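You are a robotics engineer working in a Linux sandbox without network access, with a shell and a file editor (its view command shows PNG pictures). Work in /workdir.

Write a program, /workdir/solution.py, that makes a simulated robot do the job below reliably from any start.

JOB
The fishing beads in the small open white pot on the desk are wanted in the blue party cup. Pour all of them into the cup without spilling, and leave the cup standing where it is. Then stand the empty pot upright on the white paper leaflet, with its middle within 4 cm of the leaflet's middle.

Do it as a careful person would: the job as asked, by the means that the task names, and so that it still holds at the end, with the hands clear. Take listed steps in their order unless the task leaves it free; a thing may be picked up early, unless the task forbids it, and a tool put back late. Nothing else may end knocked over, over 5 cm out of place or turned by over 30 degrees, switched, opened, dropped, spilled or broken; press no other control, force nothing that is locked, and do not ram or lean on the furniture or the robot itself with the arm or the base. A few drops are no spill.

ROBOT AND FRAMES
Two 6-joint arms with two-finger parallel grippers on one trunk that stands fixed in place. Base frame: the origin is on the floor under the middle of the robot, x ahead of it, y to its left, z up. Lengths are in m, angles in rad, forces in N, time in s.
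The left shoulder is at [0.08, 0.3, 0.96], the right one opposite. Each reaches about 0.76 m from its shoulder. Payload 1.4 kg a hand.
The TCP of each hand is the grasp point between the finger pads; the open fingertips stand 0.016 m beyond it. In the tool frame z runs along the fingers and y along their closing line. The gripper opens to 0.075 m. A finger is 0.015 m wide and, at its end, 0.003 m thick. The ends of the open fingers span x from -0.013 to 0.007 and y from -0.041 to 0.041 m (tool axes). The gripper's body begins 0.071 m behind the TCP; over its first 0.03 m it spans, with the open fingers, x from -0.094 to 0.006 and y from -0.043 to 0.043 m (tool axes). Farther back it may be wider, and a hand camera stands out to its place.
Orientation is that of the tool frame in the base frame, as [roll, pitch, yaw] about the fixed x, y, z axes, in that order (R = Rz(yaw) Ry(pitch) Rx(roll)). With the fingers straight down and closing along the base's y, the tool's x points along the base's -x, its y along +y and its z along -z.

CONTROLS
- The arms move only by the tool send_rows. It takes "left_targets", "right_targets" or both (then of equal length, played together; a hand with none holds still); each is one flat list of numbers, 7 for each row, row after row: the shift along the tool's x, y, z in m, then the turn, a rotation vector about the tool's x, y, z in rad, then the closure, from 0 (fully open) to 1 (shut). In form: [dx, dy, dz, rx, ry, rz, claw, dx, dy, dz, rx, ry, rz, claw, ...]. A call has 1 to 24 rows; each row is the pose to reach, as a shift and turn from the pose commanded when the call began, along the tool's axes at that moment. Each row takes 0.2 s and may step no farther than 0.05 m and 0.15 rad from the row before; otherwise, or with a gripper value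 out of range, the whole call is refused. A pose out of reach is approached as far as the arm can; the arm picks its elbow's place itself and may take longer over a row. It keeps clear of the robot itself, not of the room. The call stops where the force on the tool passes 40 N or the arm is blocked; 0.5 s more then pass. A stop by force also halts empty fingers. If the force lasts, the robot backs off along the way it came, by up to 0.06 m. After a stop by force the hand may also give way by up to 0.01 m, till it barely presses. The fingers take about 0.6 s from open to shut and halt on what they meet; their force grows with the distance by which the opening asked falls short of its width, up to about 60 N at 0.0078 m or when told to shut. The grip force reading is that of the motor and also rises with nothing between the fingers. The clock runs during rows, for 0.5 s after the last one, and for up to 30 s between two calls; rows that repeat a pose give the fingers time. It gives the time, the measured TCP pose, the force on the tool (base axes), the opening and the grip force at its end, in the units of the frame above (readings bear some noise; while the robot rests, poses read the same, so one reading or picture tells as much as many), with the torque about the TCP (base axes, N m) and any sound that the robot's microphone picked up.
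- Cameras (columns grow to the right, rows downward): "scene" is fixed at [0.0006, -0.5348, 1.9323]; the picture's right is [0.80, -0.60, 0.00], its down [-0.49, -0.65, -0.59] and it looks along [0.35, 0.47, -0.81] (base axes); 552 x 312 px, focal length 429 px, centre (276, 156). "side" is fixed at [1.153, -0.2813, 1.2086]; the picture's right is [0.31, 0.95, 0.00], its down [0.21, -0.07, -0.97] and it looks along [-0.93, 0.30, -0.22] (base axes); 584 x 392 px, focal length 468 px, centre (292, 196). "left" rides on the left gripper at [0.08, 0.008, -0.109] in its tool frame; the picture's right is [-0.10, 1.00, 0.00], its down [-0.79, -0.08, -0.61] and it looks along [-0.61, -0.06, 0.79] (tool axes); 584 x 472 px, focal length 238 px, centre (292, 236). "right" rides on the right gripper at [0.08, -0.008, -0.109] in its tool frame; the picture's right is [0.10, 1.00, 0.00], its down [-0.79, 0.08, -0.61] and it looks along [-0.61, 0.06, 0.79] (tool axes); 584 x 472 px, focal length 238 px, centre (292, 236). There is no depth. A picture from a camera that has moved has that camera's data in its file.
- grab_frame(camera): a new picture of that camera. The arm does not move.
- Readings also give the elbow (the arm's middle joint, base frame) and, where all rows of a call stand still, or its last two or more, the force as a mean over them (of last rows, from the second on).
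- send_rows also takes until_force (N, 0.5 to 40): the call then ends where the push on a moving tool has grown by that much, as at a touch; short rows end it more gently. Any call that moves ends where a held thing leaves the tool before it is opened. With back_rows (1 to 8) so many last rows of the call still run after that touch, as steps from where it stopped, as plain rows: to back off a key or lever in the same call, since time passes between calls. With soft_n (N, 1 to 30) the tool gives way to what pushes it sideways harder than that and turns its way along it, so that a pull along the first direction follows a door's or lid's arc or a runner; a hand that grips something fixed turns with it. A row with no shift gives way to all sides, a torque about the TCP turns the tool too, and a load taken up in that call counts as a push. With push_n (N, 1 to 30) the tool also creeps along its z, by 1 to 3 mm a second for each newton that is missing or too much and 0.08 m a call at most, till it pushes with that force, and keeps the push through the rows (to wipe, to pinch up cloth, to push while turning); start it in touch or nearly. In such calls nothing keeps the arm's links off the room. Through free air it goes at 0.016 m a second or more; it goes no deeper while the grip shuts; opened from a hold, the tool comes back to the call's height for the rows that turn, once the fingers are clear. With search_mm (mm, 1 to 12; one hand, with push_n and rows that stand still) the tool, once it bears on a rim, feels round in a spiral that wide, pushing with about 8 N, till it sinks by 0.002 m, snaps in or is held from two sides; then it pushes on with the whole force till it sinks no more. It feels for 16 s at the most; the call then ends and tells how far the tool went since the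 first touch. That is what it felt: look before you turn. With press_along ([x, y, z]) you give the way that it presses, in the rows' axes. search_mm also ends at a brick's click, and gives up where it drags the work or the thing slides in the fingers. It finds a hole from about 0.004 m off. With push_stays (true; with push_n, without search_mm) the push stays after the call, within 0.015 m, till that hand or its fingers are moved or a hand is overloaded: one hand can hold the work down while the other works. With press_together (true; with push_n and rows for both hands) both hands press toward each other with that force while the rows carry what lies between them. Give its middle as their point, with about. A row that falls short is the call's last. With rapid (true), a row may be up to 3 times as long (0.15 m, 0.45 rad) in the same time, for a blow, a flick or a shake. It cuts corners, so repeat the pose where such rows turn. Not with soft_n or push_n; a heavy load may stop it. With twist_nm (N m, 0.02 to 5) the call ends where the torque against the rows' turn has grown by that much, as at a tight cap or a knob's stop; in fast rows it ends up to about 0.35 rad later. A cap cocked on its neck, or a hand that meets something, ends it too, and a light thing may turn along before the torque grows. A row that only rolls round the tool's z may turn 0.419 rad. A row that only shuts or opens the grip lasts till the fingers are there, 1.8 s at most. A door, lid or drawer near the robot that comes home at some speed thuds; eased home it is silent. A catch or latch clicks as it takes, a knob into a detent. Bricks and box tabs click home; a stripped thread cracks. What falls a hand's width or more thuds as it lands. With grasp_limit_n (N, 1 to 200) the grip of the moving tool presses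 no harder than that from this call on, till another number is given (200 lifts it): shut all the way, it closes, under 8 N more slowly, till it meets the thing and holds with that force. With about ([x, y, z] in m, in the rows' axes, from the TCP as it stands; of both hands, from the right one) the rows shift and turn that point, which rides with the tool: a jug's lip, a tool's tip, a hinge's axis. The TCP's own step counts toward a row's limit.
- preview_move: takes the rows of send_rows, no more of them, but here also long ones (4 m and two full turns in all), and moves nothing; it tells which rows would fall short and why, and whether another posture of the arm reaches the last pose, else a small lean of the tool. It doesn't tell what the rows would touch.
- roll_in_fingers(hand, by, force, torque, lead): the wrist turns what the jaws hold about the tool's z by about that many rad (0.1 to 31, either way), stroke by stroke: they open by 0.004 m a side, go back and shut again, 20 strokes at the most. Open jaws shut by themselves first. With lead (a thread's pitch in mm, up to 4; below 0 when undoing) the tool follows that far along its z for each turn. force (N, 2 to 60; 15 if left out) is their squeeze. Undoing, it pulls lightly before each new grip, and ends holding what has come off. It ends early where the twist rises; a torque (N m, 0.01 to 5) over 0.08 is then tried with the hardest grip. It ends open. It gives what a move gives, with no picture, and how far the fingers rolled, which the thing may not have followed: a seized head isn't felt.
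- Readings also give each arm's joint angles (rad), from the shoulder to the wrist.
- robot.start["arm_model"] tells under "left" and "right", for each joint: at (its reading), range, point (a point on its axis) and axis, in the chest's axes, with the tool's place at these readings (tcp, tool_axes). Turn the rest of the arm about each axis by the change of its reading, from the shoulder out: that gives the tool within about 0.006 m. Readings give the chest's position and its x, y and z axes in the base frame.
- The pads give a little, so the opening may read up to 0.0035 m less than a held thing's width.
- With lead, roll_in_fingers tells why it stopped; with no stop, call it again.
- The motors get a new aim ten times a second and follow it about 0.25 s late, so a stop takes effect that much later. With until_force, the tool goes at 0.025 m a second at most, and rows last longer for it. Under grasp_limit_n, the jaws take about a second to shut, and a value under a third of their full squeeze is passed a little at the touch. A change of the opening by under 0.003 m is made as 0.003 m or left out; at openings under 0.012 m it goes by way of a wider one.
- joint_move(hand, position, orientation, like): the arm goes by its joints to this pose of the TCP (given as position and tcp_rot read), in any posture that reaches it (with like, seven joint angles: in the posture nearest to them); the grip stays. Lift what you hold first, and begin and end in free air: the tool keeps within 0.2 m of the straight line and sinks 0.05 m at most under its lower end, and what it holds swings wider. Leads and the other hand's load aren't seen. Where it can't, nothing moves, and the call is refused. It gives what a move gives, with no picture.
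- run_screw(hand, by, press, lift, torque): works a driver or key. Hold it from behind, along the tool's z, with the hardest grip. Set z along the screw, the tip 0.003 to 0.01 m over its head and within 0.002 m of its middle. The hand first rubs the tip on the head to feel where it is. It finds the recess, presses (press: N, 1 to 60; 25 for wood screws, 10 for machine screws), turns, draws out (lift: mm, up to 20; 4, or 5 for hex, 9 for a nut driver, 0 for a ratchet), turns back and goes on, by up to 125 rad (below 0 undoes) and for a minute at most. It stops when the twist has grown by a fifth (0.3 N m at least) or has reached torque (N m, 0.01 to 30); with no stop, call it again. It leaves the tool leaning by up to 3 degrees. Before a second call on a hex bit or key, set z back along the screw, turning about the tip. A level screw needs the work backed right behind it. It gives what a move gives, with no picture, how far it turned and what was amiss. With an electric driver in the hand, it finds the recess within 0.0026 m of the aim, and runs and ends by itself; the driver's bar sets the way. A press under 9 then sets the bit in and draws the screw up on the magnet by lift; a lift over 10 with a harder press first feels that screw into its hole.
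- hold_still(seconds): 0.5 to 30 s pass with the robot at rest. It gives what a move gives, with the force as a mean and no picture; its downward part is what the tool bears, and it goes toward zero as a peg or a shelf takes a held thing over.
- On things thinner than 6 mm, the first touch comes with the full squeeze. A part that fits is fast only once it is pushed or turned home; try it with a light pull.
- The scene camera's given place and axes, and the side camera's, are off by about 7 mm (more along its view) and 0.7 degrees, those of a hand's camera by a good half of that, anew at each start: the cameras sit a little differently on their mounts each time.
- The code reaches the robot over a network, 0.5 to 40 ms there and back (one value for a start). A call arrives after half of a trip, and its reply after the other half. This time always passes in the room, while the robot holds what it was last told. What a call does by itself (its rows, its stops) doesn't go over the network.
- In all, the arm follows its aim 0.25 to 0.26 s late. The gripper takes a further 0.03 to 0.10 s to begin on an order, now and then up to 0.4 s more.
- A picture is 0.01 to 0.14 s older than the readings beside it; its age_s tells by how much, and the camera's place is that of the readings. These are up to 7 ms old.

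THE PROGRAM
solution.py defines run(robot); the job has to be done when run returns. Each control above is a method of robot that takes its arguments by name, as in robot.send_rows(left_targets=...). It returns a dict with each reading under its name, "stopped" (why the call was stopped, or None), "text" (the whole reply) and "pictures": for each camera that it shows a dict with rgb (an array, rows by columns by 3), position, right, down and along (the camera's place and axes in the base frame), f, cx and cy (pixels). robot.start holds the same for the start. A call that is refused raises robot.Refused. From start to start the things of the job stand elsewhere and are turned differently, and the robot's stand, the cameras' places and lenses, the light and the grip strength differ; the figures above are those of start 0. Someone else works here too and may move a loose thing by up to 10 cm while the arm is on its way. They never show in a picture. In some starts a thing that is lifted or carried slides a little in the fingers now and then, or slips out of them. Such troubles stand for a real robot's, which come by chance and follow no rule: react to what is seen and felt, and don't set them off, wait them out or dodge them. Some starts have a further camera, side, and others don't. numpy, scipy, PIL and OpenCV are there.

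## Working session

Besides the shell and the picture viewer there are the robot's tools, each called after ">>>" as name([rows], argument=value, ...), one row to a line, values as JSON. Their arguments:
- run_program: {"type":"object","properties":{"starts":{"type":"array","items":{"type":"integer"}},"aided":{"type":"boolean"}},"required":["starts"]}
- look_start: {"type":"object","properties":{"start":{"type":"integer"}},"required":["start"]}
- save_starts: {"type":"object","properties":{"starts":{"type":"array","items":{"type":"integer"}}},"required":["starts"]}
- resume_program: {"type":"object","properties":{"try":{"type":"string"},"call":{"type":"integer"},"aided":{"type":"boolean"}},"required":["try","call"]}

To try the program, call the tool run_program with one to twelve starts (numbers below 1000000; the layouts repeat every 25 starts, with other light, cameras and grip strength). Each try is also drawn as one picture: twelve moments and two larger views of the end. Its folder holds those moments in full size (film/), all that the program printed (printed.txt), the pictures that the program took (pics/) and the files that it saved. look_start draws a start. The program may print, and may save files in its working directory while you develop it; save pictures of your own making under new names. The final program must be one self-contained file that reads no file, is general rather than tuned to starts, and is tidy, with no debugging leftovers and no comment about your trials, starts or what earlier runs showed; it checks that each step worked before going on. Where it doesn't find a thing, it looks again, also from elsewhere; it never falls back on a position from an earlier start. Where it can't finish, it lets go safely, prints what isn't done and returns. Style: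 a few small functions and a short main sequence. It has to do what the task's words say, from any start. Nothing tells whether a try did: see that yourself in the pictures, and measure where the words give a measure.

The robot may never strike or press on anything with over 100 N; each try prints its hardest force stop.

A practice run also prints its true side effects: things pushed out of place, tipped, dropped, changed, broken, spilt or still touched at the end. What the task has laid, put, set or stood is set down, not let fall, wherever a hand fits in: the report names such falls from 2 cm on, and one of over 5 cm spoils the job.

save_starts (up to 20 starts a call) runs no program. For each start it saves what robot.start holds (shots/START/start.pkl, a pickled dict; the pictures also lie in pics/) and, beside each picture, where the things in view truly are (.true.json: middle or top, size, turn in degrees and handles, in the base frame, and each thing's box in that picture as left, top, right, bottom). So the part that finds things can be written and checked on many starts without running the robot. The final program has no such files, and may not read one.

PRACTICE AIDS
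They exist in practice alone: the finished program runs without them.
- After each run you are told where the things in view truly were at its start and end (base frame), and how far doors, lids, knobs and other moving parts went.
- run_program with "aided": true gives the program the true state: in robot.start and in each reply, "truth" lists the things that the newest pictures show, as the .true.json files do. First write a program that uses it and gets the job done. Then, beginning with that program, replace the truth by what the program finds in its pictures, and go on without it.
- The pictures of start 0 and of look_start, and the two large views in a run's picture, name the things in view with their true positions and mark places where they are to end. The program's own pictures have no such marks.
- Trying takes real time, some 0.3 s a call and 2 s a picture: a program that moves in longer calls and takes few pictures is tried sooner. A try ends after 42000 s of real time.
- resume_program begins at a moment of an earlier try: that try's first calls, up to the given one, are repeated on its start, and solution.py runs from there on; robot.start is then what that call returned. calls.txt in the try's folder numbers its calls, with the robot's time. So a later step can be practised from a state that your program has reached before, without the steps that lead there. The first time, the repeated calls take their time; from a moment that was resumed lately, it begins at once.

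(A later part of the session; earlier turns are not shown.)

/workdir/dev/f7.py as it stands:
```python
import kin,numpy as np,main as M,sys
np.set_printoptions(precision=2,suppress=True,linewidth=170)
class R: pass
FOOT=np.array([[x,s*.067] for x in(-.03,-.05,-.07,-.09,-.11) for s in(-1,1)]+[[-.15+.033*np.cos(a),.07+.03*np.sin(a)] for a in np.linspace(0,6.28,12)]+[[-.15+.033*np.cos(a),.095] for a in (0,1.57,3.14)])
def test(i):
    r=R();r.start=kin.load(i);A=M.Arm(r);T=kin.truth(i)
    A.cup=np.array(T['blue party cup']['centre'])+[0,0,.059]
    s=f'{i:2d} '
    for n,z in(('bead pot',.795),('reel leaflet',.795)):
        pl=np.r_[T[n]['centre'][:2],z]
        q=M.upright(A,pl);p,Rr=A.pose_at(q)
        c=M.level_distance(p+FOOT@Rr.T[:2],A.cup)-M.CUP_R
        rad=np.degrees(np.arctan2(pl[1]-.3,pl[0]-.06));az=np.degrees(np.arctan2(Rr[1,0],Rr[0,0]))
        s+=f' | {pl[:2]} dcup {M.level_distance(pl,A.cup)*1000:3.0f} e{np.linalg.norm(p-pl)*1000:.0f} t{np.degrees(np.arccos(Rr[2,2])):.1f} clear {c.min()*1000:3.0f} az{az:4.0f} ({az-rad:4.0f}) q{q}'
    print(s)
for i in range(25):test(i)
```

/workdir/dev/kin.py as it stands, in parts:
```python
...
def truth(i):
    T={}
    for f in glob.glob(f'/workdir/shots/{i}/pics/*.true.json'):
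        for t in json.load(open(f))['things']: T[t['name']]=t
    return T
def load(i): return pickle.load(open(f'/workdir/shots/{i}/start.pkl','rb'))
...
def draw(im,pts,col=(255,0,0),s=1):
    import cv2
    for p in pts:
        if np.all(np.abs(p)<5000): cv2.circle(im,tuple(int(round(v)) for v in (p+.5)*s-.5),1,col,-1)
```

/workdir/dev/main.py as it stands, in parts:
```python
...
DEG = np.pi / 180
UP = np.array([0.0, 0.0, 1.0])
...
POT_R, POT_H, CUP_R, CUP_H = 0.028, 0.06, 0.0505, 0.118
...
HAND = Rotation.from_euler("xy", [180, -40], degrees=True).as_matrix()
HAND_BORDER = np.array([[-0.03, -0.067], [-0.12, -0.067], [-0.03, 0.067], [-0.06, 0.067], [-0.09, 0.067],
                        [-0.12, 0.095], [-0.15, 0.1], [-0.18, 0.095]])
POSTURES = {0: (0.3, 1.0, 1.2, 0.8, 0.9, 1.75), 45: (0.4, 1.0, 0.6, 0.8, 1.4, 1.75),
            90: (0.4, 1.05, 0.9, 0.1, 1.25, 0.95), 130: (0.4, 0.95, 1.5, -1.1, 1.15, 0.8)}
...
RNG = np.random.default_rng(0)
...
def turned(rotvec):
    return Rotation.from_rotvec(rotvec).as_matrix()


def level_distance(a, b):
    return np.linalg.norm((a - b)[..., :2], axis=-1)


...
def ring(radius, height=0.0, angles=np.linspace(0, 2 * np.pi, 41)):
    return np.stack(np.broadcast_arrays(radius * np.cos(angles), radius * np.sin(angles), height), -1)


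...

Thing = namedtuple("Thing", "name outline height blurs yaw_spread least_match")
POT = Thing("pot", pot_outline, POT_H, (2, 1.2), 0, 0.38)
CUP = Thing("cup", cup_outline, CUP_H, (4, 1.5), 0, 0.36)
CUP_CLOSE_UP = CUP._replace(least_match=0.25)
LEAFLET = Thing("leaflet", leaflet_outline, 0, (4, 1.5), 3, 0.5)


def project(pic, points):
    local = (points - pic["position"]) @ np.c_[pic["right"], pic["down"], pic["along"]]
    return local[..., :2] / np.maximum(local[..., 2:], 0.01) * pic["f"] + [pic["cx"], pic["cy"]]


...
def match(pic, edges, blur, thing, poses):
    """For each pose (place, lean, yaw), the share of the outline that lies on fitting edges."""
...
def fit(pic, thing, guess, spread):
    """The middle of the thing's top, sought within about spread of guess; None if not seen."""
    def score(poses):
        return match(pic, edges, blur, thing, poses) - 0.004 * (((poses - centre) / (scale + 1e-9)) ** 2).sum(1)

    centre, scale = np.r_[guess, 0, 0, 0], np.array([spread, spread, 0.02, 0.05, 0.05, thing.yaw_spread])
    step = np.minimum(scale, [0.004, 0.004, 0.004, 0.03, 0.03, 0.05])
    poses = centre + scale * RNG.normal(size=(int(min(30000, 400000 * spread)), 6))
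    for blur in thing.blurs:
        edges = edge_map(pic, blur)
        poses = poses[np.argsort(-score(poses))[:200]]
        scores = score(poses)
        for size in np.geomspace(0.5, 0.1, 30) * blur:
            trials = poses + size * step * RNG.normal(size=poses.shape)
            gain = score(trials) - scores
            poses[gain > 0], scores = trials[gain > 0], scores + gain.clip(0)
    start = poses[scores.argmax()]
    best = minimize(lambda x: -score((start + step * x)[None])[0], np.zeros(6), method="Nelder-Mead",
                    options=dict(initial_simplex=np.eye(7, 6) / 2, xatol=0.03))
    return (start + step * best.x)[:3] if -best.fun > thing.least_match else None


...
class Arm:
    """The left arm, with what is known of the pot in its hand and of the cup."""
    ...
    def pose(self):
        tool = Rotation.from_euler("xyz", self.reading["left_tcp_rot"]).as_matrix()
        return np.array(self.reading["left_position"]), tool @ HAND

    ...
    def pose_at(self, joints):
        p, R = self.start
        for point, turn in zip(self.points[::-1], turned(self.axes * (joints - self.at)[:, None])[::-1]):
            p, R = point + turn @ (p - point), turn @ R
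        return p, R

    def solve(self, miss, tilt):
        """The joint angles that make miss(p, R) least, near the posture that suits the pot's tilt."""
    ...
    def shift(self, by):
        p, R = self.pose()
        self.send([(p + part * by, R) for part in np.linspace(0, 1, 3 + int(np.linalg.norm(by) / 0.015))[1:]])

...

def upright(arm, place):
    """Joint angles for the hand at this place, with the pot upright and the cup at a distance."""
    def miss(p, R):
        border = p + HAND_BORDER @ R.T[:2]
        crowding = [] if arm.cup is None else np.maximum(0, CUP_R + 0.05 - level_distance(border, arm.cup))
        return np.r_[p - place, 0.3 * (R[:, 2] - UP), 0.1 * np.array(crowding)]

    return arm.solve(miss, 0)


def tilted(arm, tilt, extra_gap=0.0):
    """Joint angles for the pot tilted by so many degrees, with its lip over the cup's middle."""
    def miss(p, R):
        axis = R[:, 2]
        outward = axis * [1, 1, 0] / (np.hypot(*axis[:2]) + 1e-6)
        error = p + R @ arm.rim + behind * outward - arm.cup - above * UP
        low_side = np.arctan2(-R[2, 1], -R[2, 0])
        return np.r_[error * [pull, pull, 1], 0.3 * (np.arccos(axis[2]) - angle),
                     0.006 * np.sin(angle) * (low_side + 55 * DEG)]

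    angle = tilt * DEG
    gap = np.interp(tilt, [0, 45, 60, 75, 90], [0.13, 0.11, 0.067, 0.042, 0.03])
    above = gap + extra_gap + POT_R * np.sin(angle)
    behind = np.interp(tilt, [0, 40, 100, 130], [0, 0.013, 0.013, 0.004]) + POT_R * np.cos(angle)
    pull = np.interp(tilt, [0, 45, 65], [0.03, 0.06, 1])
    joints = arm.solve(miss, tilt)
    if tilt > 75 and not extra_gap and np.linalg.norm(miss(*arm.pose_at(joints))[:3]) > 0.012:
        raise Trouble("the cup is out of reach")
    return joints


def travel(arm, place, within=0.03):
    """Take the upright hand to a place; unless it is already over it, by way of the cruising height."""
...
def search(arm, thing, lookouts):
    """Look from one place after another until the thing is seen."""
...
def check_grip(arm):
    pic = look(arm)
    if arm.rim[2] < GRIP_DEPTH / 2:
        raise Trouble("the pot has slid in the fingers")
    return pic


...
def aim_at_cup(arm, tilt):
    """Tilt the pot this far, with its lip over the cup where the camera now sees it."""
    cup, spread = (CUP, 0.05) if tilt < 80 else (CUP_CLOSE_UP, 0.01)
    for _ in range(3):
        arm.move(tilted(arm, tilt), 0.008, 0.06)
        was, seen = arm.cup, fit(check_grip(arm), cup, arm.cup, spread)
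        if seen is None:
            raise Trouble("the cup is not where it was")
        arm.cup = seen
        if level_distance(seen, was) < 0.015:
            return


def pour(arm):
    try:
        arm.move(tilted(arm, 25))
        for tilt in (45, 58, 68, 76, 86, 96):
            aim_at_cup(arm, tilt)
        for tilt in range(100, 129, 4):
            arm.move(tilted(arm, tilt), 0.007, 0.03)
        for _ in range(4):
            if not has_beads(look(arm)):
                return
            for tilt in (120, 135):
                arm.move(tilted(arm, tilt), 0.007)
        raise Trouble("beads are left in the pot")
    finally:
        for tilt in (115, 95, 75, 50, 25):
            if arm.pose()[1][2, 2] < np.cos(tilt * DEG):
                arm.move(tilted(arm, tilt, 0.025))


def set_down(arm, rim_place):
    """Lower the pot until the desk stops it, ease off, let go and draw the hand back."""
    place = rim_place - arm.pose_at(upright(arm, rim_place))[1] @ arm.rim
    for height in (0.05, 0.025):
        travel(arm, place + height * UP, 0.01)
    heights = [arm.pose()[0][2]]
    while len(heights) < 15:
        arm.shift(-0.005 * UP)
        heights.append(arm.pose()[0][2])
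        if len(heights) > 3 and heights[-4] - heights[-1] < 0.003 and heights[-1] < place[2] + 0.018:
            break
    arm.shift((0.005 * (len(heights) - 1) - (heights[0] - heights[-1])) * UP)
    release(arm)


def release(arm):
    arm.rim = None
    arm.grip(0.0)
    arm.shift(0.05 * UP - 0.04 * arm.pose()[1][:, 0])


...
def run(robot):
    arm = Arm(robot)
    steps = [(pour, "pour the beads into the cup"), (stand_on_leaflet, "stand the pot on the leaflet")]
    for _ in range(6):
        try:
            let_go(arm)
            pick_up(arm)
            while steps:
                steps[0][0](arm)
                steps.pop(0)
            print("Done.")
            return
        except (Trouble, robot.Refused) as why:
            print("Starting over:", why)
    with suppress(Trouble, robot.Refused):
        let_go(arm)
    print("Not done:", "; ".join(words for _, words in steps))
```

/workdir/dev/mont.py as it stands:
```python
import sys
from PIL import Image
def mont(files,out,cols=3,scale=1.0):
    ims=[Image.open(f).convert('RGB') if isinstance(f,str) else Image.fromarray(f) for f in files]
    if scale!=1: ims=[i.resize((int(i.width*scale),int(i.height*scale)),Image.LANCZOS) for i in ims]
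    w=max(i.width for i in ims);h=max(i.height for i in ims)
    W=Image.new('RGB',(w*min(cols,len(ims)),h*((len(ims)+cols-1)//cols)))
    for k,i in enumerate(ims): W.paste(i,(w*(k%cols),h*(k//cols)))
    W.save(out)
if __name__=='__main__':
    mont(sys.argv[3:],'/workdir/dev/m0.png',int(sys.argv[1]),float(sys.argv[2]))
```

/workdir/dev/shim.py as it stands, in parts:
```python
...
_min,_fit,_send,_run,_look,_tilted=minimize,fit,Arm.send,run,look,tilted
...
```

View /workdir/runs/011_start116/film.png

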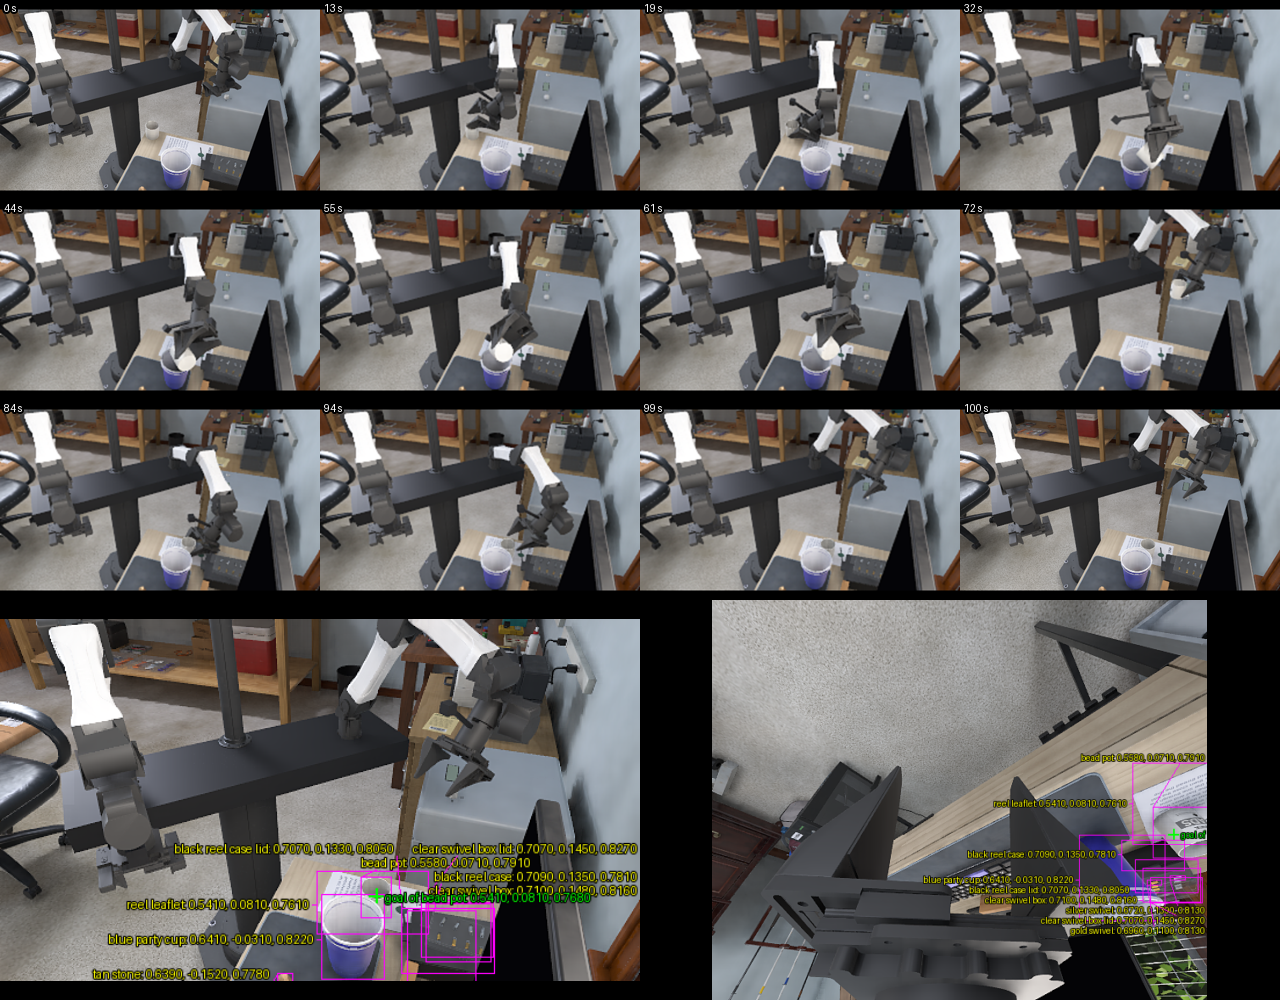

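```bash
cd /workdir; sed -n '/tilt 45/,/tilt 104/p' runs/011_start139/log.txt | cut -c1-130; grep -h 'fit cup' runs/011*/log.txt | awk '{print $7}' | tr '\n' ' '; cd dev; python3 - <<'E'
import kin,glob,json,re,numpy as np,main as M
from PIL import Image
from mont import mont
T=kin.truth(16)
for n in('black reel case','clear swivel box','reel leaflet','black reel case lid'):print(T[n])
d='/workdir/runs/011_start139';L=open(d+'/log.txt').read()
f=[x for x in sorted(glob.glob(d+'/pics/*_left.png')) if '/000_' not in x];ims=[]
for m in list(re.finditer(r'pic(\d+) fit cup \[([-\d ]+)\]',L))[-4:]:
    p=f[int(m[1])-1];j=json.load(open(p[:-3]+'json'));im=np.array(Image.open(p).convert('RGB'))
    pic={k:np.array(v) for k,v in j.items() if k in('position','right','down','along','f','cx','cy')}
    if 'f' not in pic: print(j)
    kin.draw(im,M.project(pic,np.array(m[2].split(),int)/1000+M.ring(.0505)));ims.append(im)
mont(ims,'m0.png',2,1)
E
```

```text
  tilt 45
  send7 t28 at[661 18 997] e[1 4 -1] r[0 1 1] tau44 q[33 102 57 77 139 180] F[-14 5 -4] o55  
    true pot[653 26 981]43 cup[629 -21 822]0 leaflet[541 81 761]0
    pic10 fit pot [0 0 31] q0.84 
    pic10 fit cup [645 -34 901] q0.73 err[16 -13 20]
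  tilt 45
  send2 t30 at[663 5 998] e[0 -1 -11] r[1 1 0] tau45 q[35 103 58 73 140 182] F[-5 2 -1] o55  
  send1 t30 at[665 5 1002] e[2 -1 -7] r[0 0 0] tau45 q[35 102 57 72 140 184] F[16 -5 2] o55  
    true pot[658 12 983]43 cup[629 -21 822]0 leaflet[541 81 761]0
    pic11 fit pot [0 -1 31] q0.85 
    pic11 fit cup [646 -33 904] q0.70 err[17 -12 23]
  tilt 58
  send6 t33 at[693 -8 1007] e[-1 1 23] r[-1 -2 0] tau59 q[39 104 61 49 157 175] F[1 0 3] o55  
  send1 t34 at[695 -10 976] e[0 -1 -9] r[0 1 0] tau58 q[39 109 60 50 158 175] F[-5 1 -3] o55  
  send1 t34 at[694 -9 979] e[-1 0 -6] r[0 1 0] tau57 q[39 109 59 52 158 175] F[6 -1 0] o55  
    true pot[689 -1 956]56 cup[629 -21 822]0 leaflet[541 81 761]0
    pic12 fit pot [0 -1 31] q0.84 
    pic12 fit cup [641 -34 903] q0.57 err[12 -13 22]
  tilt 68
  send5 t36 at[690 -15 967] e[1 -1 -5] r[0 0 0] tau68 q[41 109 63 45 161 150] F[-5 3 -2] o55  
    true pot[685 -6 944]66 cup[629 -21 822]0 leaflet[541 81 761]0
    pic13 fit pot [0 -1 31] q0.80 
    pic13 fit cup [642 -32 905] q0.46 err[13 -11 24]
  tilt 76
  send5 t39 at[689 -24 970] e[-2 -3 3] r[0 0 0] tau76 q[40 109 65 35 152 128] F[-8 2 -2] o55  
    true pot[683 -18 947]74 cup[629 -21 822]0 leaflet[541 81 761]0
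    pic14 fit pot [0 -1 31] q0.82 
    pic14 fit cup [641 -33 905] q0.43 err[12 -12 24]
  tilt 86
  send6 t42 at[688 -32 958] e[0 -1 -7] r[0 0 0] tau86 q[39 110 74 17 139 106] F[14 -5 -1] o55  
    true pot[683 -25 932]83 cup[629 -21 822]0 leaflet[541 81 761]0
    pic15 fit pot [0 -1 31] q0.85 
    pic15 fit cup [639 -30 905] q0.33 err[10 -9 24]
  tilt 96
  send7 t44 at[681 -34 967] e[1 0 1] r[0 0 0] tau96 q[38 103 93 -9 127 93] F[16 -7 0] o55  
    true pot[680 -28 939]93 cup[629 -21 822]0 leaflet[541 81 761]0
    pic16 fit pot [0 -1 31] q0.81 
    pic16 fit cup [640 -43 940] q0.31 err[11 -22 59]
  tilt 100
  send3 t46 at[679 -43 1000] e[0 4 -3] r[1 0 0] tau100 q[40 98 94 -11 131 93] F[2 0 -1] o55  
  tilt 104
q0.75 q0.72 q0.74 q0.57 q0.55 q0.45 q0.48 q0.76 q0.82 q0.72 q0.60 q0.65 q0.51 q0.52 q0.72 q0.81 q0.76 q0.66 q0.44 q0.51 q0.51 q0.75 q0.77 q0.60 q0.54 q0.47 q0.36 q0.38 q0.69 q0.63 q0.52 q0.58 q0.52 q0.46 q0.47 q0.67 q0.69 q0.69 q0.69 q0.66 q0.73 q0.60 q0.54 q0.43 q0.42 q0.50 q0.71 q0.80 q0.74 q0.62 q0.55 q0.58 q0.54 q0.71 q0.73 q0.70 q0.57 q0.46 q0.43 q0.33 q0.31 {'name': 'black reel case', 'centre': [0.705, 0.137, 0.781], 'size': [0.11, 0.15, 0.042], 'yaw': -41.0, 'tilt': 1, 'foot_top_z': [0.76, 0.803], 'box': [240, 323, 275, 356]}
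{'name': 'clear swivel box', 'centre': [0.707, 0.149, 0.816], 'size': [0.085, 0.11, 0.018], 'yaw': -51.0, 'tilt': 1, 'foot_top_z': [0.806, 0.825]}
{'name': 'reel leaflet', 'centre': [0.541, 0.081, 0.761], 'size': [0.115, 0.2, 0.001], 'yaw': -45.0, 'tilt': 0, 'foot_top_z': [0.76, 0.761], 'box': [64, 214, 191, 304]}
{'name': 'black reel case lid', 'centre': [0.703, 0.134, 0.805], 'handles': [[0.651, 0.074, 0.805]], 'moves': 'turns', 'axis': [-0.75, 0.66, 0.0], 'pivot': [0.756, 0.195, 0.804], 'now': -0.0, 'shut_open': [0.0, 110.0], 'box': [164, 348, 268, 367]}
```

View /workdir/dev/m0.png

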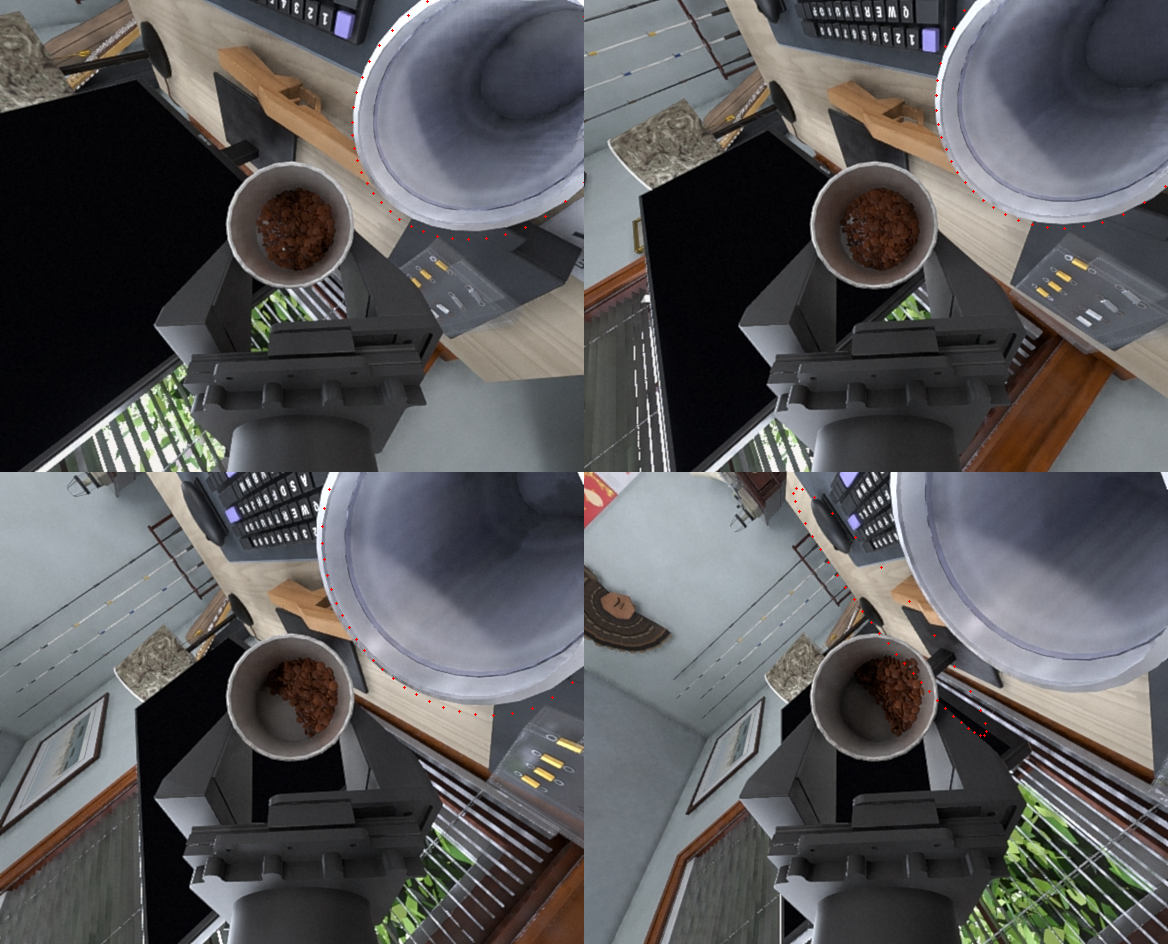

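```bash
cd /workdir/dev; python3 - <<'E'
s=open('main.py').read()
old=s[s.index('Thing = namedtuple'):s.index('def project')]
new='''Thing = namedtuple("Thing", "name outline height blurs height_spread yaw_spread least_match")
POT = Thing("pot", pot_outline, POT_H, (2, 1.2), 0.02, 0, 0.38)
CUP = Thing("cup", cup_outline, CUP_H, (4, 1.5), 0.02, 0, 0.36)
CUP_CLOSE_UP = CUP._replace(height_spread=0.003, least_match=0.2)
LEAFLET = Thing("leaflet", leaflet_outline, 0, (4, 1.5), 0.02, 3, 0.5)


'''
s=s.replace(old,new)
s=s.replace("""    centre, scale = np.r_[guess, 0, 0, 0], np.array([spread, spread, 0.02, 0.05, 0.05, thing.yaw_spread])
""","""    centre = np.r_[guess, 0, 0, 0]
    scale = np.array([spread, spread, thing.height_spread, 0.05, 0.05, thing.yaw_spread])
""")
open('main.py','w').write(s)
E
cat > e14.py <<'E'
import glob,json,re,numpy as np,main as M,sys
from PIL import Image
from multiprocessing import Pool
last=[0];_min=M.minimize
def mini(*a,**k):
    r=_min(*a,**k);last[0]=-r.fun;return r
M.minimize=mini
V=lambda s:np.array(s.split(),int)/1000
def one(d):
    L=open(d+'/log.txt').read();f=[x for x in sorted(glob.glob(d+'/pics/*_left.png')) if '/000_' not in x]
    ms=list(re.finditer(r'pic(\d+) fit cup \[([-\d ]+)\]',L));s=d[-8:]
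    for a,m in zip(ms[-3:-1],ms[-2:]):
        p=f[int(m[1])-1];j=json.load(open(p[:-3]+'json'))
        pic={k:np.array(v) for k,v in j.items() if k in('position','right','down','along','f','cx','cy')};pic['rgb']=np.array(Image.open(p).convert('RGB'))
        pic['held']=np.zeros(pic['rgb'].shape[:2],bool);yy,xx=np.indices(pic['held'].shape);pic['held']=np.hypot(xx-292,yy-226)<68
        prev=V(a[2]);s+=' |'
        for k in range(3):
            r=M.fit(pic,M.CUP_CLOSE_UP._replace(least_match=0),prev+(k>0)*M.RNG.normal(size=3)*[.005,.005,.003],.01);s+=f" {last[0]*100:.0f}{((r-prev)*1000).round().astype(int)}"
        q=[]
        for k in range(4):
            t=k*1.57+.5;r=M.fit(pic,M.CUP_CLOSE_UP._replace(least_match=0),prev+.06*np.array([np.cos(t),np.sin(t),0]),.01);q.append(f'{last[0]*100:.0f}/{M.level_distance(r,prev)*1000:.0f}')
        s+=' moved '+' '.join(q)
    return s
print('\n'.join(Pool(2).map(one,sorted(glob.glob(f'/workdir/runs/{sys.argv[1]}*')))))
E
python3 e14.py 011
```

```text
start111 | 44[2 1 1] 44[0 1 0] 43[2 1 0] moved 22/83 22/13 5/55 27/12 | 48[-3  1  1] 42[-2  0  2] 48[-3  1  1] moved 22/82 13/32 5/37 27/30
start112 | 52[0 1 0] 52[0 2 0] 51[0 2 0] moved 24/30 13/47 4/61 11/53 | 52[-1  1  0] 52[-1  1  0] 52[-1  1  0] moved 40/74 18/48 19/19 21/84
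start115 | 51[ 2 -1  0] 51[ 1 -1  0] 50[ 1 -1  0] moved 20/63 14/46 6/51 19/80 | 51[ 0 -2  1] 50[ 0 -2  1] 51[ 0 -2  1] moved 47/81 21/15 8/49 27/80
start116 | 36[-3  0  2] 36[-2  1  2] 36[-1  1  2] moved 19/48 13/36 6/55 18/81 | 39[3 1 0] 37[3 0 0] 39[2 1 0] moved 31/84 16/31 15/31 26/25
start121 | 46[-1  0  1] 45[-1  0  1] 45[-2  0  1] moved 19/90 19/19 5/61 20/29 | 47[-2  0  2] 47[-2  0  2] 46[-2  1  2] moved 24/73 16/32 7/59 23/41
start122 | 42[-1  0  0] 42[-1  0 -1] 41[-2  0 -1] moved 21/42 16/50 18/16 15/73 | 50[-1  1  0] 50[-1  1  0] 50[-1  1  0] moved 26/75 15/51 19/24 23/18
start123 | 58[ 0 -1  0] 57[ 0 -1  0] 58[ 0 -1  0] moved 20/82 19/10 5/51 17/53 | 53[ 1  1 -1] 54[ 1  1 -1] 53[ 1  1 -1] moved 27/49 12/42 8/43 24/66
start139 | 33[-1  0 -2] 32[-3  1  0] 33[-1  0 -2] moved 22/66 14/51 6/56 20/88 | 29[  9 -10  -1] 30[ 21 -14  -2] 31[ 0 -4  1] moved 24/61 14/22 5/39 27/36
```

```bash
cd /workdir/dev; python3 - <<'E'
s=open('main.py').read()
old=s[s.index('Thing = namedtuple'):s.index('def project')]
new='''Thing = namedtuple("Thing", "name outline height blurs yaw_spread least_match")
POT = Thing("pot", pot_outline, POT_H, (2, 1.2), 0, 0.38)
CUP = Thing("cup", cup_outline, CUP_H, (4, 1.5), 0, 0.36)
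LEAFLET = Thing("leaflet", leaflet_outline, 0, (4, 1.5), 3, 0.5)


'''
s=s.replace(old,new)
s=s.replace("""    centre = np.r_[guess, 0, 0, 0]
    scale = np.array([spread, spread, thing.height_spread, 0.05, 0.05, thing.yaw_spread])
""","""    centre, scale = np.r_[guess, 0, 0, 0], np.array([spread, spread, 0.02, 0.05, 0.05, thing.yaw_spread])
""")
s=s.replace("""    cup, spread = (CUP, 0.05) if tilt < 80 else (CUP_CLOSE_UP, 0.01)
""","").replace("fit(check_grip(arm), cup, arm.cup, spread)","fit(check_grip(arm), CUP, arm.cup, 0.05)")
s=s.replace("(45, 58, 68, 76, 86, 96)","(45, 58, 68, 76)").replace("range(100, 129, 4)","range(80, 129, 4)")
open('main.py','w').write(s)
import glob,re,numpy as np,collections
Q=collections.defaultdict(list);D=collections.defaultdict(list)
for f in sorted(glob.glob('/workdir/runs/009*/log.txt')+glob.glob('/workdir/runs/01*/log.txt')):
    t=None;prev=None
    for l in open(f):
        m=re.match(r'  tilt (\d+)',l)
        if m:t=int(m[1])
        if l.startswith('## pick'):t=None
        m=re.search(r'fit cup \[([-\d ]+)\] q([\d.]+)',l)
        if m:
            v=np.array(m[1].split(),int)
            if t:Q[t].append(float(m[2]));D[t].append(v-prev)
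            prev=v
for t in Q:print(t,np.percentile(Q[t],[0,10,50]).round(2),'change mean',np.mean(D[t],0).round(1),'sd',np.std(D[t],0).round(1),'max',np.abs(D[t]).max(0))
E
cat > f8.py <<'E'
import kin,numpy as np,main as M
class R: pass
D=np.pi/180
def test(i,off):
    r=R();r.start=kin.load(i);A=M.Arm(r);T=kin.truth(i)
    A.cup=np.array(T['blue party cup']['centre'])+[0,0,.059]
    pl=np.r_[np.array(T['reel leaflet']['centre'][:2])+off,.79]
    q=M.upright(A,pl);p,Rr=A.pose_at(q);out=[]
    for n in('black reel case','clear swivel box'):
        t=T[n];Rb=M.turned([0,0,t['yaw']*D]);
        P=np.array([[x,.067,0] for x in np.linspace(-.026,-.12,8)])@Rr.T+p
        l=(P-t['centre'])@Rb;d=np.linalg.norm(np.maximum(np.abs(l[:,:2])-np.array(t['size'][:2])/2,0),axis=1)
        out.append((d*1000).round().astype(int))
    print(i,'az %.0f'%(np.arctan2(Rr[1,0],Rr[0,0])/D),*out)
for i in(16,14,2,5,0):test(i,[0,0])
test(16,[.017,-.01]);test(14,[.017,.016])
E
python3 f8.py
```

```text
45 [0.63 0.65 0.71] change mean [3.9 0.1 1.2] sd [4.2 6.9 8.4] max [13 17 23]
58 [0.52 0.57 0.66] change mean [-0.1  0.1  0.5] sd [1.7 1.7 2.3] max [5 4 6]
68 [0.46 0.48 0.55] change mean [0.4 0.8 0.5] sd [1.6 1.8 1.7] max [3 5 3]
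76 [0.42 0.44 0.51] change mean [0.9 1.  0. ] sd [1.4 1.5 1.2] max [4 4 3]
86 [0.33 0.35 0.46] change mean [-0.4  0.5  0.2] sd [1.3 1.2 0.8] max [2 3 2]
96 [0.31 0.36 0.49] change mean [-0.2 -1.4  4.8] sd [ 1.8  4.5 11.5] max [ 3 13 35]
16 az -95 [14  4  9 17 25 32 40 48] [51 41 32 25 24 30 39 49]
14 az -95 [14  4  9 17 25 32 40 48] [51 41 32 25 24 30 39 49]
2 az -95 [14  3  9 17 25 33 41 49] [50 41 31 24 24 30 40 49]Traceback (most recent call last):
  File "/workdir/dev/f8.py", line 15, in <module>
    for i in(16,14,2,5,0):test(i,[0,0])
                          ~~~~^^^^^^^^^
  File "/workdir/dev/f8.py", line 10, in test
    t=T[n];Rb=M.turned([0,0,t['yaw']*D]);
      ~^^^
KeyError: 'black reel case'
```

```bash
cd /workdir/dev; cp main.py main_v2.py; python3 - <<'E'
s=open('main.py').read()
old=s[s.index('def upright'):s.index('def tilted')]
new='''def upright(arm, place):
    """Joint angles for the hand at this place, with the pot upright, the wrist drawn in and the cup at a distance."""
    def miss(p, R):
        border = p + HAND_BORDER @ R.T[:2]
        crowding = [] if arm.cup is None else np.maximum(0, CUP_R + 0.035 - level_distance(border, arm.cup))
        return np.r_[p - place, 0.3 * (R[:, 2] - UP), 0.02 * (R[:, 0] - heading), 0.1 * np.array(crowding)]

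    reach = (place - arm.points[0]) * [1, 1, 0]
    heading = turned(-60 * DEG * UP) @ reach / np.linalg.norm(reach)
    return arm.solve(miss, 0)


'''
s=s.replace(old,new)
open('main.py','w').write(s)
E
python3 f7.py | cut -c1-200; sed -i 's/for i in(16,14,2,5,0)/for i in(16,14,2,0)/' f8.py; python3 f8.py; python3 - <<'E'
import kin,main as M,numpy as np
class R: pass
r=R();r.start=kin.load(0);A=M.Arm(r)
for x,y in M.LOOKOUTS+[(.39,.3),(.61,.08),(.45,-.15),(.3,0)]:
  for z in(.97,.8):
    q=M.upright(A,np.array([x,y,z]));p,Rr=A.pose_at(q);print(x,y,z,q.round(2),(1000*(p-[x,y,z])).round(),np.degrees(np.arctan2(Rr[1,0],Rr[0,0])).round(),np.degrees(np.arccos(Rr[2,2])).round(1))
E
```

```text
 0  | [0.44 0.02] dcup 147 e0 t0.0 clear  31 az-100 ( -63) q[0.34 0.87 1.63 0.49 0.88 1.79] | [0.54 0.15] dcup 152 e0 t0.0 clear 136 az -81 ( -64) q[0.02 0.97 1.43 0.59 0.89 1.81]
 1  | [ 0.46 -0.06] dcup 182 e0 t0.0 clear  55 az-106 ( -64) q[0.47 1.11 1.15 0.71 0.89 1.83] | [0.58 0.05] dcup 129 e0 t0.0 clear  88 az -90 ( -63) q[0.22 1.27 0.83 0.86 0.89 1.86]
 2  | [ 0.41 -0.02] dcup 207 e0 t0.0 clear  59 az-106 ( -63) q[0.44 0.89 1.61 0.51 0.88 1.79] | [0.51 0.12] dcup 164 e0 t0.0 clear 112 az -86 ( -63) q[0.1  0.91 1.56 0.53 0.88 1.79]
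 3  | [0.38 0.  ] dcup 146 e0 t0.0 clear  42 az-106 ( -63) q[0.42 0.79 1.8  0.43 0.88 1.76] | [0.51 0.12] dcup 171 e0 t0.0 clear 162 az -86 ( -64) q[0.1  0.91 1.56 0.53 0.88 1.79]
 4  | [ 0.44 -0.06] dcup 176 e0 t0.0 clear  35 az-107 ( -64) q[0.49 1.03 1.31 0.64 0.89 1.82] | [0.54 0.08] dcup 144 e0 t0.0 clear 105 az -88 ( -64) q[0.16 1.06 1.26 0.67 0.89 1.82]
 5  | [ 0.5  -0.03] dcup 150 e0 t0.0 clear  46 az-100 ( -64) q[0.39 1.14 1.1  0.74 0.89 1.84] | [0.61 0.08] dcup 161 e0 t0.0 clear 149 az -84 ( -62) q[0.15 1.37 0.63 0.93 0.9  1.9 ]
 6  | [0.45 0.01] dcup 220 e0 t0.0 clear  89 az-101 ( -64) q[0.36 0.91 1.55 0.53 0.88 1.79] | [0.58 0.12] dcup 136 e0 t0.0 clear  93 az -83 ( -64) q[0.09 1.14 1.1  0.74 0.89 1.84]
 7  | [ 0.42 -0.03] dcup 194 e0 t0.0 clear  65 az-106 ( -64) q[0.46 0.93 1.52 0.55 0.89 1.8 ] | [0.54 0.08] dcup 138 e0 t0.0 clear 100 az -88 ( -64) q[0.16 1.06 1.25 0.67 0.89 1.82]
 8  | [0.47 0.02] dcup 146 e0 t0.0 clear  23 az -97 ( -63) q[0.32 0.94 1.5  0.54 0.89 1.82] | [0.54 0.15] dcup 134 e0 t0.0 clear 104 az -81 ( -64) q[0.02 0.97 1.43 0.59 0.89 1.81]
 9  | [ 0.43 -0.05] dcup 171 e0 t0.0 clear  30 az-106 ( -63) q[0.48 0.99 1.4  0.6  0.89 1.82] | [0.54 0.08] dcup 126 e0 t0.0 clear  92 az -88 ( -64) q[0.16 1.06 1.26 0.67 0.89 1.82]
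10  | [ 0.4  -0.01] dcup 130 e0 t0.0 clear  18 az-105 ( -62) q[0.43 0.84 1.71 0.45 0.89 1.8 ] | [0.51 0.12] dcup 159 e0 t0.0 clear 148 az -86 ( -63) q[0.1  0.91 1.56 0.53 0.88 1.79]
11  | [ 0.4 -0. ] dcup 205 e0 t0.0 clear  92 az-105 ( -63) q[0.42 0.83 1.73 0.46 0.88 1.77] | [0.54 0.08] dcup 152 e0 t0.0 clear 125 az -88 ( -64) q[0.16 1.06 1.26 0.66 0.89 1.82]
12  | [ 0.49 -0.  ] dcup 193 e0 t0.0 clear  72 az -99 ( -64) q[0.35 1.05 1.27 0.66 0.89 1.82] | [0.58 0.12] dcup 157 e0 t0.0 clear 108 az -83 ( -64) q[0.09 1.13 1.1  0.73 0.89 1.84]
13  | [0.38 0.01] dcup 202 e0 t0.0 clear  72 az-105 ( -63) q[0.41 0.78 1.83 0.41 0.88 1.76] | [0.51 0.12] dcup 137 e0 t0.0 clear  98 az -86 ( -64) q[0.1  0.91 1.56 0.53 0.89 1.79]
14  | [ 0.46 -0.05] dcup 176 e0 t0.0 clear  29 az-105 ( -63) q[0.46 1.05 1.28 0.65 0.89 1.84] | [0.54 0.08] dcup 135 e0 t0.0 clear  85 az -88 ( -64) q[0.16 1.06 1.25 0.67 0.89 1.82]
15  | [ 0.41 -0.02] dcup 217 e0 t0.0 clear  75 az-106 ( -63) q[0.45 0.9  1.59 0.52 0.88 1.79] | [0.54 0.08] dcup 135 e0 t0.0 clear  85 az -88 ( -64) q[0.16 1.06 1.25 0.67 0.89 1.82]
16  | [ 0.4 -0. ] dcup 241 e0 t0.0 clear 114 az-105 ( -63) q[0.42 0.84 1.7  0.47 0.88 1.78] | [0.54 0.08] dcup 150 e0 t0.0 clear  98 az -88 ( -64) q[0.16 1.06 1.26 0.67 0.89 1.82]
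17  | [ 0.47 -0.  ] dcup 137 e0 t0.0 clear  29 az -99 ( -63) q[0.36 1.01 1.37 0.61 0.89 1.82] | [0.58 0.12] dcup 154 e0 t0.0 clear 140 az -83 ( -64) q[0.09 1.14 1.1  0.73 0.89 1.84]
18  | [0.45 0.02] dcup 136 e0 t0.0 clear  22 az -99 ( -63) q[0.33 0.91 1.56 0.52 0.89 1.81] | [0.54 0.15] dcup 153 e0 t0.0 clear 135 az -81 ( -64) q[0.02 0.97 1.43 0.58 0.89 1.81]
19  | [ 0.45 -0.03] dcup 141 e0 t0.0 clear  23 az-104 ( -63) q[0.44 0.98 1.41 0.58 0.89 1.83] | [0.54 0.08] dcup 135 e0 t0.0 clear 111 az -88 ( -64) q[0.16 1.06 1.26 0.67 0.89 1.82]
20  | [ 0.45 -0.06] dcup 169 e0 t0.0 clear  22 az-104 ( -62) q[0.47 1.04 1.29 0.62 0.89 1.86] | [0.54 0.08] dcup 128 e0 t0.0 clear  84 az -88 ( -64) q[0.16 1.06 1.26 0.66 0.89 1.82]
21  | [ 0.42 -0.01] dcup 127 e0 t0.0 clear  14 az-102 ( -62) q[0.41 0.87 1.64 0.47 0.89 1.82] | [0.51 0.12] dcup 149 e0 t0.0 clear 129 az -86 ( -63) q[0.1  0.91 1.56 0.53 0.88 1.79]
22  | [ 0.43 -0.04] dcup 239 e0 t0.0 clear 104 az-106 ( -64) q[0.46 0.96 1.46 0.57 0.89 1.8 ] | [0.58 0.05] dcup 136 e0 t0.0 clear  85 az -90 ( -63) q[0.22 1.27 0.83 0.86 0.89 1.86]
23  | [ 0.43 -0.03] dcup 165 e0 t0.0 clear  52 az-105 ( -64) q[0.44 0.94 1.5  0.55 0.89 1.8 ] | [0.54 0.08] dcup 157 e0 t0.0 clear 133 az -88 ( -64) q[0.16 1.06 1.26 0.67 0.89 1.82]
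24  | [0.39 0.01] dcup 180 e0 t0.0 clear  61 az-104 ( -63) q[0.39 0.79 1.81 0.42 0.88 1.76] | [0.51 0.12] dcup 138 e0 t0.0 clear 106 az -86 ( -64) q[0.1  0.91 1.56 0.53 0.88 1.79]
16 az -88 [10 10 19 28 37 46 55 64] [48 40 33 32 36 43 54 64]
14 az -88 [10 10 19 28 37 46 55 64] [48 40 33 32 36 43 54 64]
2 az -86 [ 9 13 23 33 42 52 61 71] [46 39 34 35 40 49 59 70]
0 az -81 [12 20 31 41 51 62 72 82] [46 40 39 42 49 58 69 80]
16 az -88 [ 7  0  0  8 17 26 36 45] [41 33 25 17 16 24 35 45]
14 az -86 [ 1 10 20 29 39 48 58 67] [24 17 18 27 38 49 60 71]
0.48 0.1 0.97 [0.14 0.57 1.41 1.03 0.88 1.79] [ 0.  0. -0.] -89.0 0.0
0.48 0.1 0.8 [0.14 0.85 1.66 0.5  0.88 1.78] [0. 0. 0.] -89.0 0.0
0.48 0.25 0.97 [-0.22  0.41  1.64  0.97  0.88  1.76] [0. 0. 0.] -69.0 0.0
0.48 0.25 0.8 [-0.22  0.74  1.88  0.41  0.88  1.75] [0. 0. 0.] -70.0 0.0
0.48 0.35 0.97 [-0.45  0.41  1.64  0.97  0.88  1.76] [0. 0. 0.] -56.0 0.0
0.48 0.35 0.8 [-0.45  0.74  1.88  0.41  0.88  1.75] [0. 0. 0.] -56.0 0.0
0.42 -0.02 0.97 [0.44 0.63 1.3  1.06 0.89 1.8 ] [ 0.  0. -0.] -105.0 0.0
0.42 -0.02 0.8 [0.43 0.9  1.56 0.54 0.88 1.79] [0. 0. 0.] -105.0 0.0
0.38 0.18 0.97 [-0.06  0.14  1.99  0.95  0.88  1.67] [0. 0. 0.] -82.0 0.0
0.38 0.18 0.8 [-0.06  0.55  2.25  0.28  0.88  1.67] [0. 0. 0.] -82.0 0.0
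0.56 0.18 0.97 [-0.04  0.77  1.08  1.13  0.89  1.83] [-0.  0. -0.] -76.0 0.0
0.56 0.18 0.8 [-0.04  1.    1.36  0.63  0.89  1.81] [0. 0. 0.] -77.0 0.0
0.39 0.3 0.97 [-0.44  0.1   2.03  0.95  0.87  1.66] [0. 0. 0.] -61.0 0.0
0.39 0.3 0.8 [-0.44  0.53  2.3   0.26  0.87  1.65] [0. 0. 0.] -61.0 0.0
0.61 0.08 0.97 [0.15 1.19 0.31 1.37 0.91 1.99] [-5.  2. -2.] -80.0 0.7
0.61 0.08 0.8 [0.15 1.36 0.63 0.94 0.9  1.9 ] [-0.  0. -0.] -84.0 0.0
0.45 -0.15 0.97 [0.63 1.19 0.3  1.37 0.91 1.99] [-5.  6. -3.] -107.0 1.0
0.45 -0.15 0.8 [0.63 1.36 0.62 0.94 0.9  1.91] [-0.  0. -0.] -111.0 0.0
0.3 0 0.97 [0.52 0.28 1.82 0.95 0.88 1.72] [0. 0. 0.] -113.0 0.0
0.3 0 0.8 [0.52 0.65 2.07 0.34 0.88 1.71] [0. 0. 0.] -114.0 0.0
```

```bash
cd /workdir/dev; python3 - <<'E'
s=open('main.py').read()
old=s[s.index('def upright'):s.index('def tilted')]
new='''def upright(arm, place):
    """Joint angles for the hand at this place, with the pot upright and the wrist drawn in toward the robot."""
    reach = (place - arm.points[0]) * [1, 1, 0]
    heading = turned(-60 * DEG * UP) @ reach / np.linalg.norm(reach)
    return arm.solve(lambda p, R: np.r_[p - place, 0.3 * (R[:, 2] - UP), 0.025 * (R[:, 0] - heading)], 0)


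'''
s=s.replace(old,new)
s=s.replace(s[s.index('HAND_BORDER = '):s.index('POSTURES = ')],'')
old=s[s.index('def set_down'):s.index('def release')]
new='''def set_down(arm, rim_place):
    """Lower the pot until the desk stops it, ease off, let go and draw the hand back."""
    place = rim_place - arm.pose_at(upright(arm, rim_place))[1] @ arm.rim
    for stop in (place + 0.05 * UP, place + 0.025 * UP):
        if arm.pose()[0][2] > stop[2] or level_distance(arm.pose()[0], stop) > 0.03:
            travel(arm, stop, 0.01)
    heights = [arm.pose()[0][2]]
    while len(heights) < 15:
        arm.shift(-0.005 * UP)
        heights.append(arm.pose()[0][2])
        patience = 4 if heights[-1] < place[2] + 0.018 else 7
        if len(heights) >= patience and heights[-patience] - heights[-1] < 0.003:
            break
    arm.shift((0.005 * (len(heights) - 1) - (heights[0] - heights[-1])) * UP)
    release(arm)


'''
s=s.replace(old,new)
s=s.replace("    for _ in range(6):\n        try:","    for _ in range(8):\n        try:")
open('main.py','w').write(s)
E
python3 f7.py | awk '{print $1,$9,$10,$11,$12,$13,$14,$15,$16,$17,$18,$19}' | sed -n '9,11p;21,22p'
cat > off.py <<'E'

_sd=set_down
def set_down(arm,rim_place):
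    if rim_place is not arm.taken_from and not _S.get('off'):
        _S['off']=1;rim_place=rim_place+[-.04,.025,0]
    return _sd(arm,rim_place)
E
cd ..; cat dev/main.py dev/shim.py dev/off.py > solution.py; python3 -c "import solution"
```

```text
8 clear 23 az -97 ( -63) q[0.32 0.94 1.5 0.54 0.89
9 t0.0 clear 32 az-106 ( -63) q[0.48 0.98 1.41 0.58 0.89
10 t0.0 clear 18 az-105 ( -62) q[0.43 0.84 1.71 0.45 0.89
20 t0.0 clear 20 az-105 ( -63) q[0.47 1.05 1.28 0.64 0.89
21 t0.0 clear 13 az-103 ( -62) q[0.41 0.88 1.63 0.48 0.89
```

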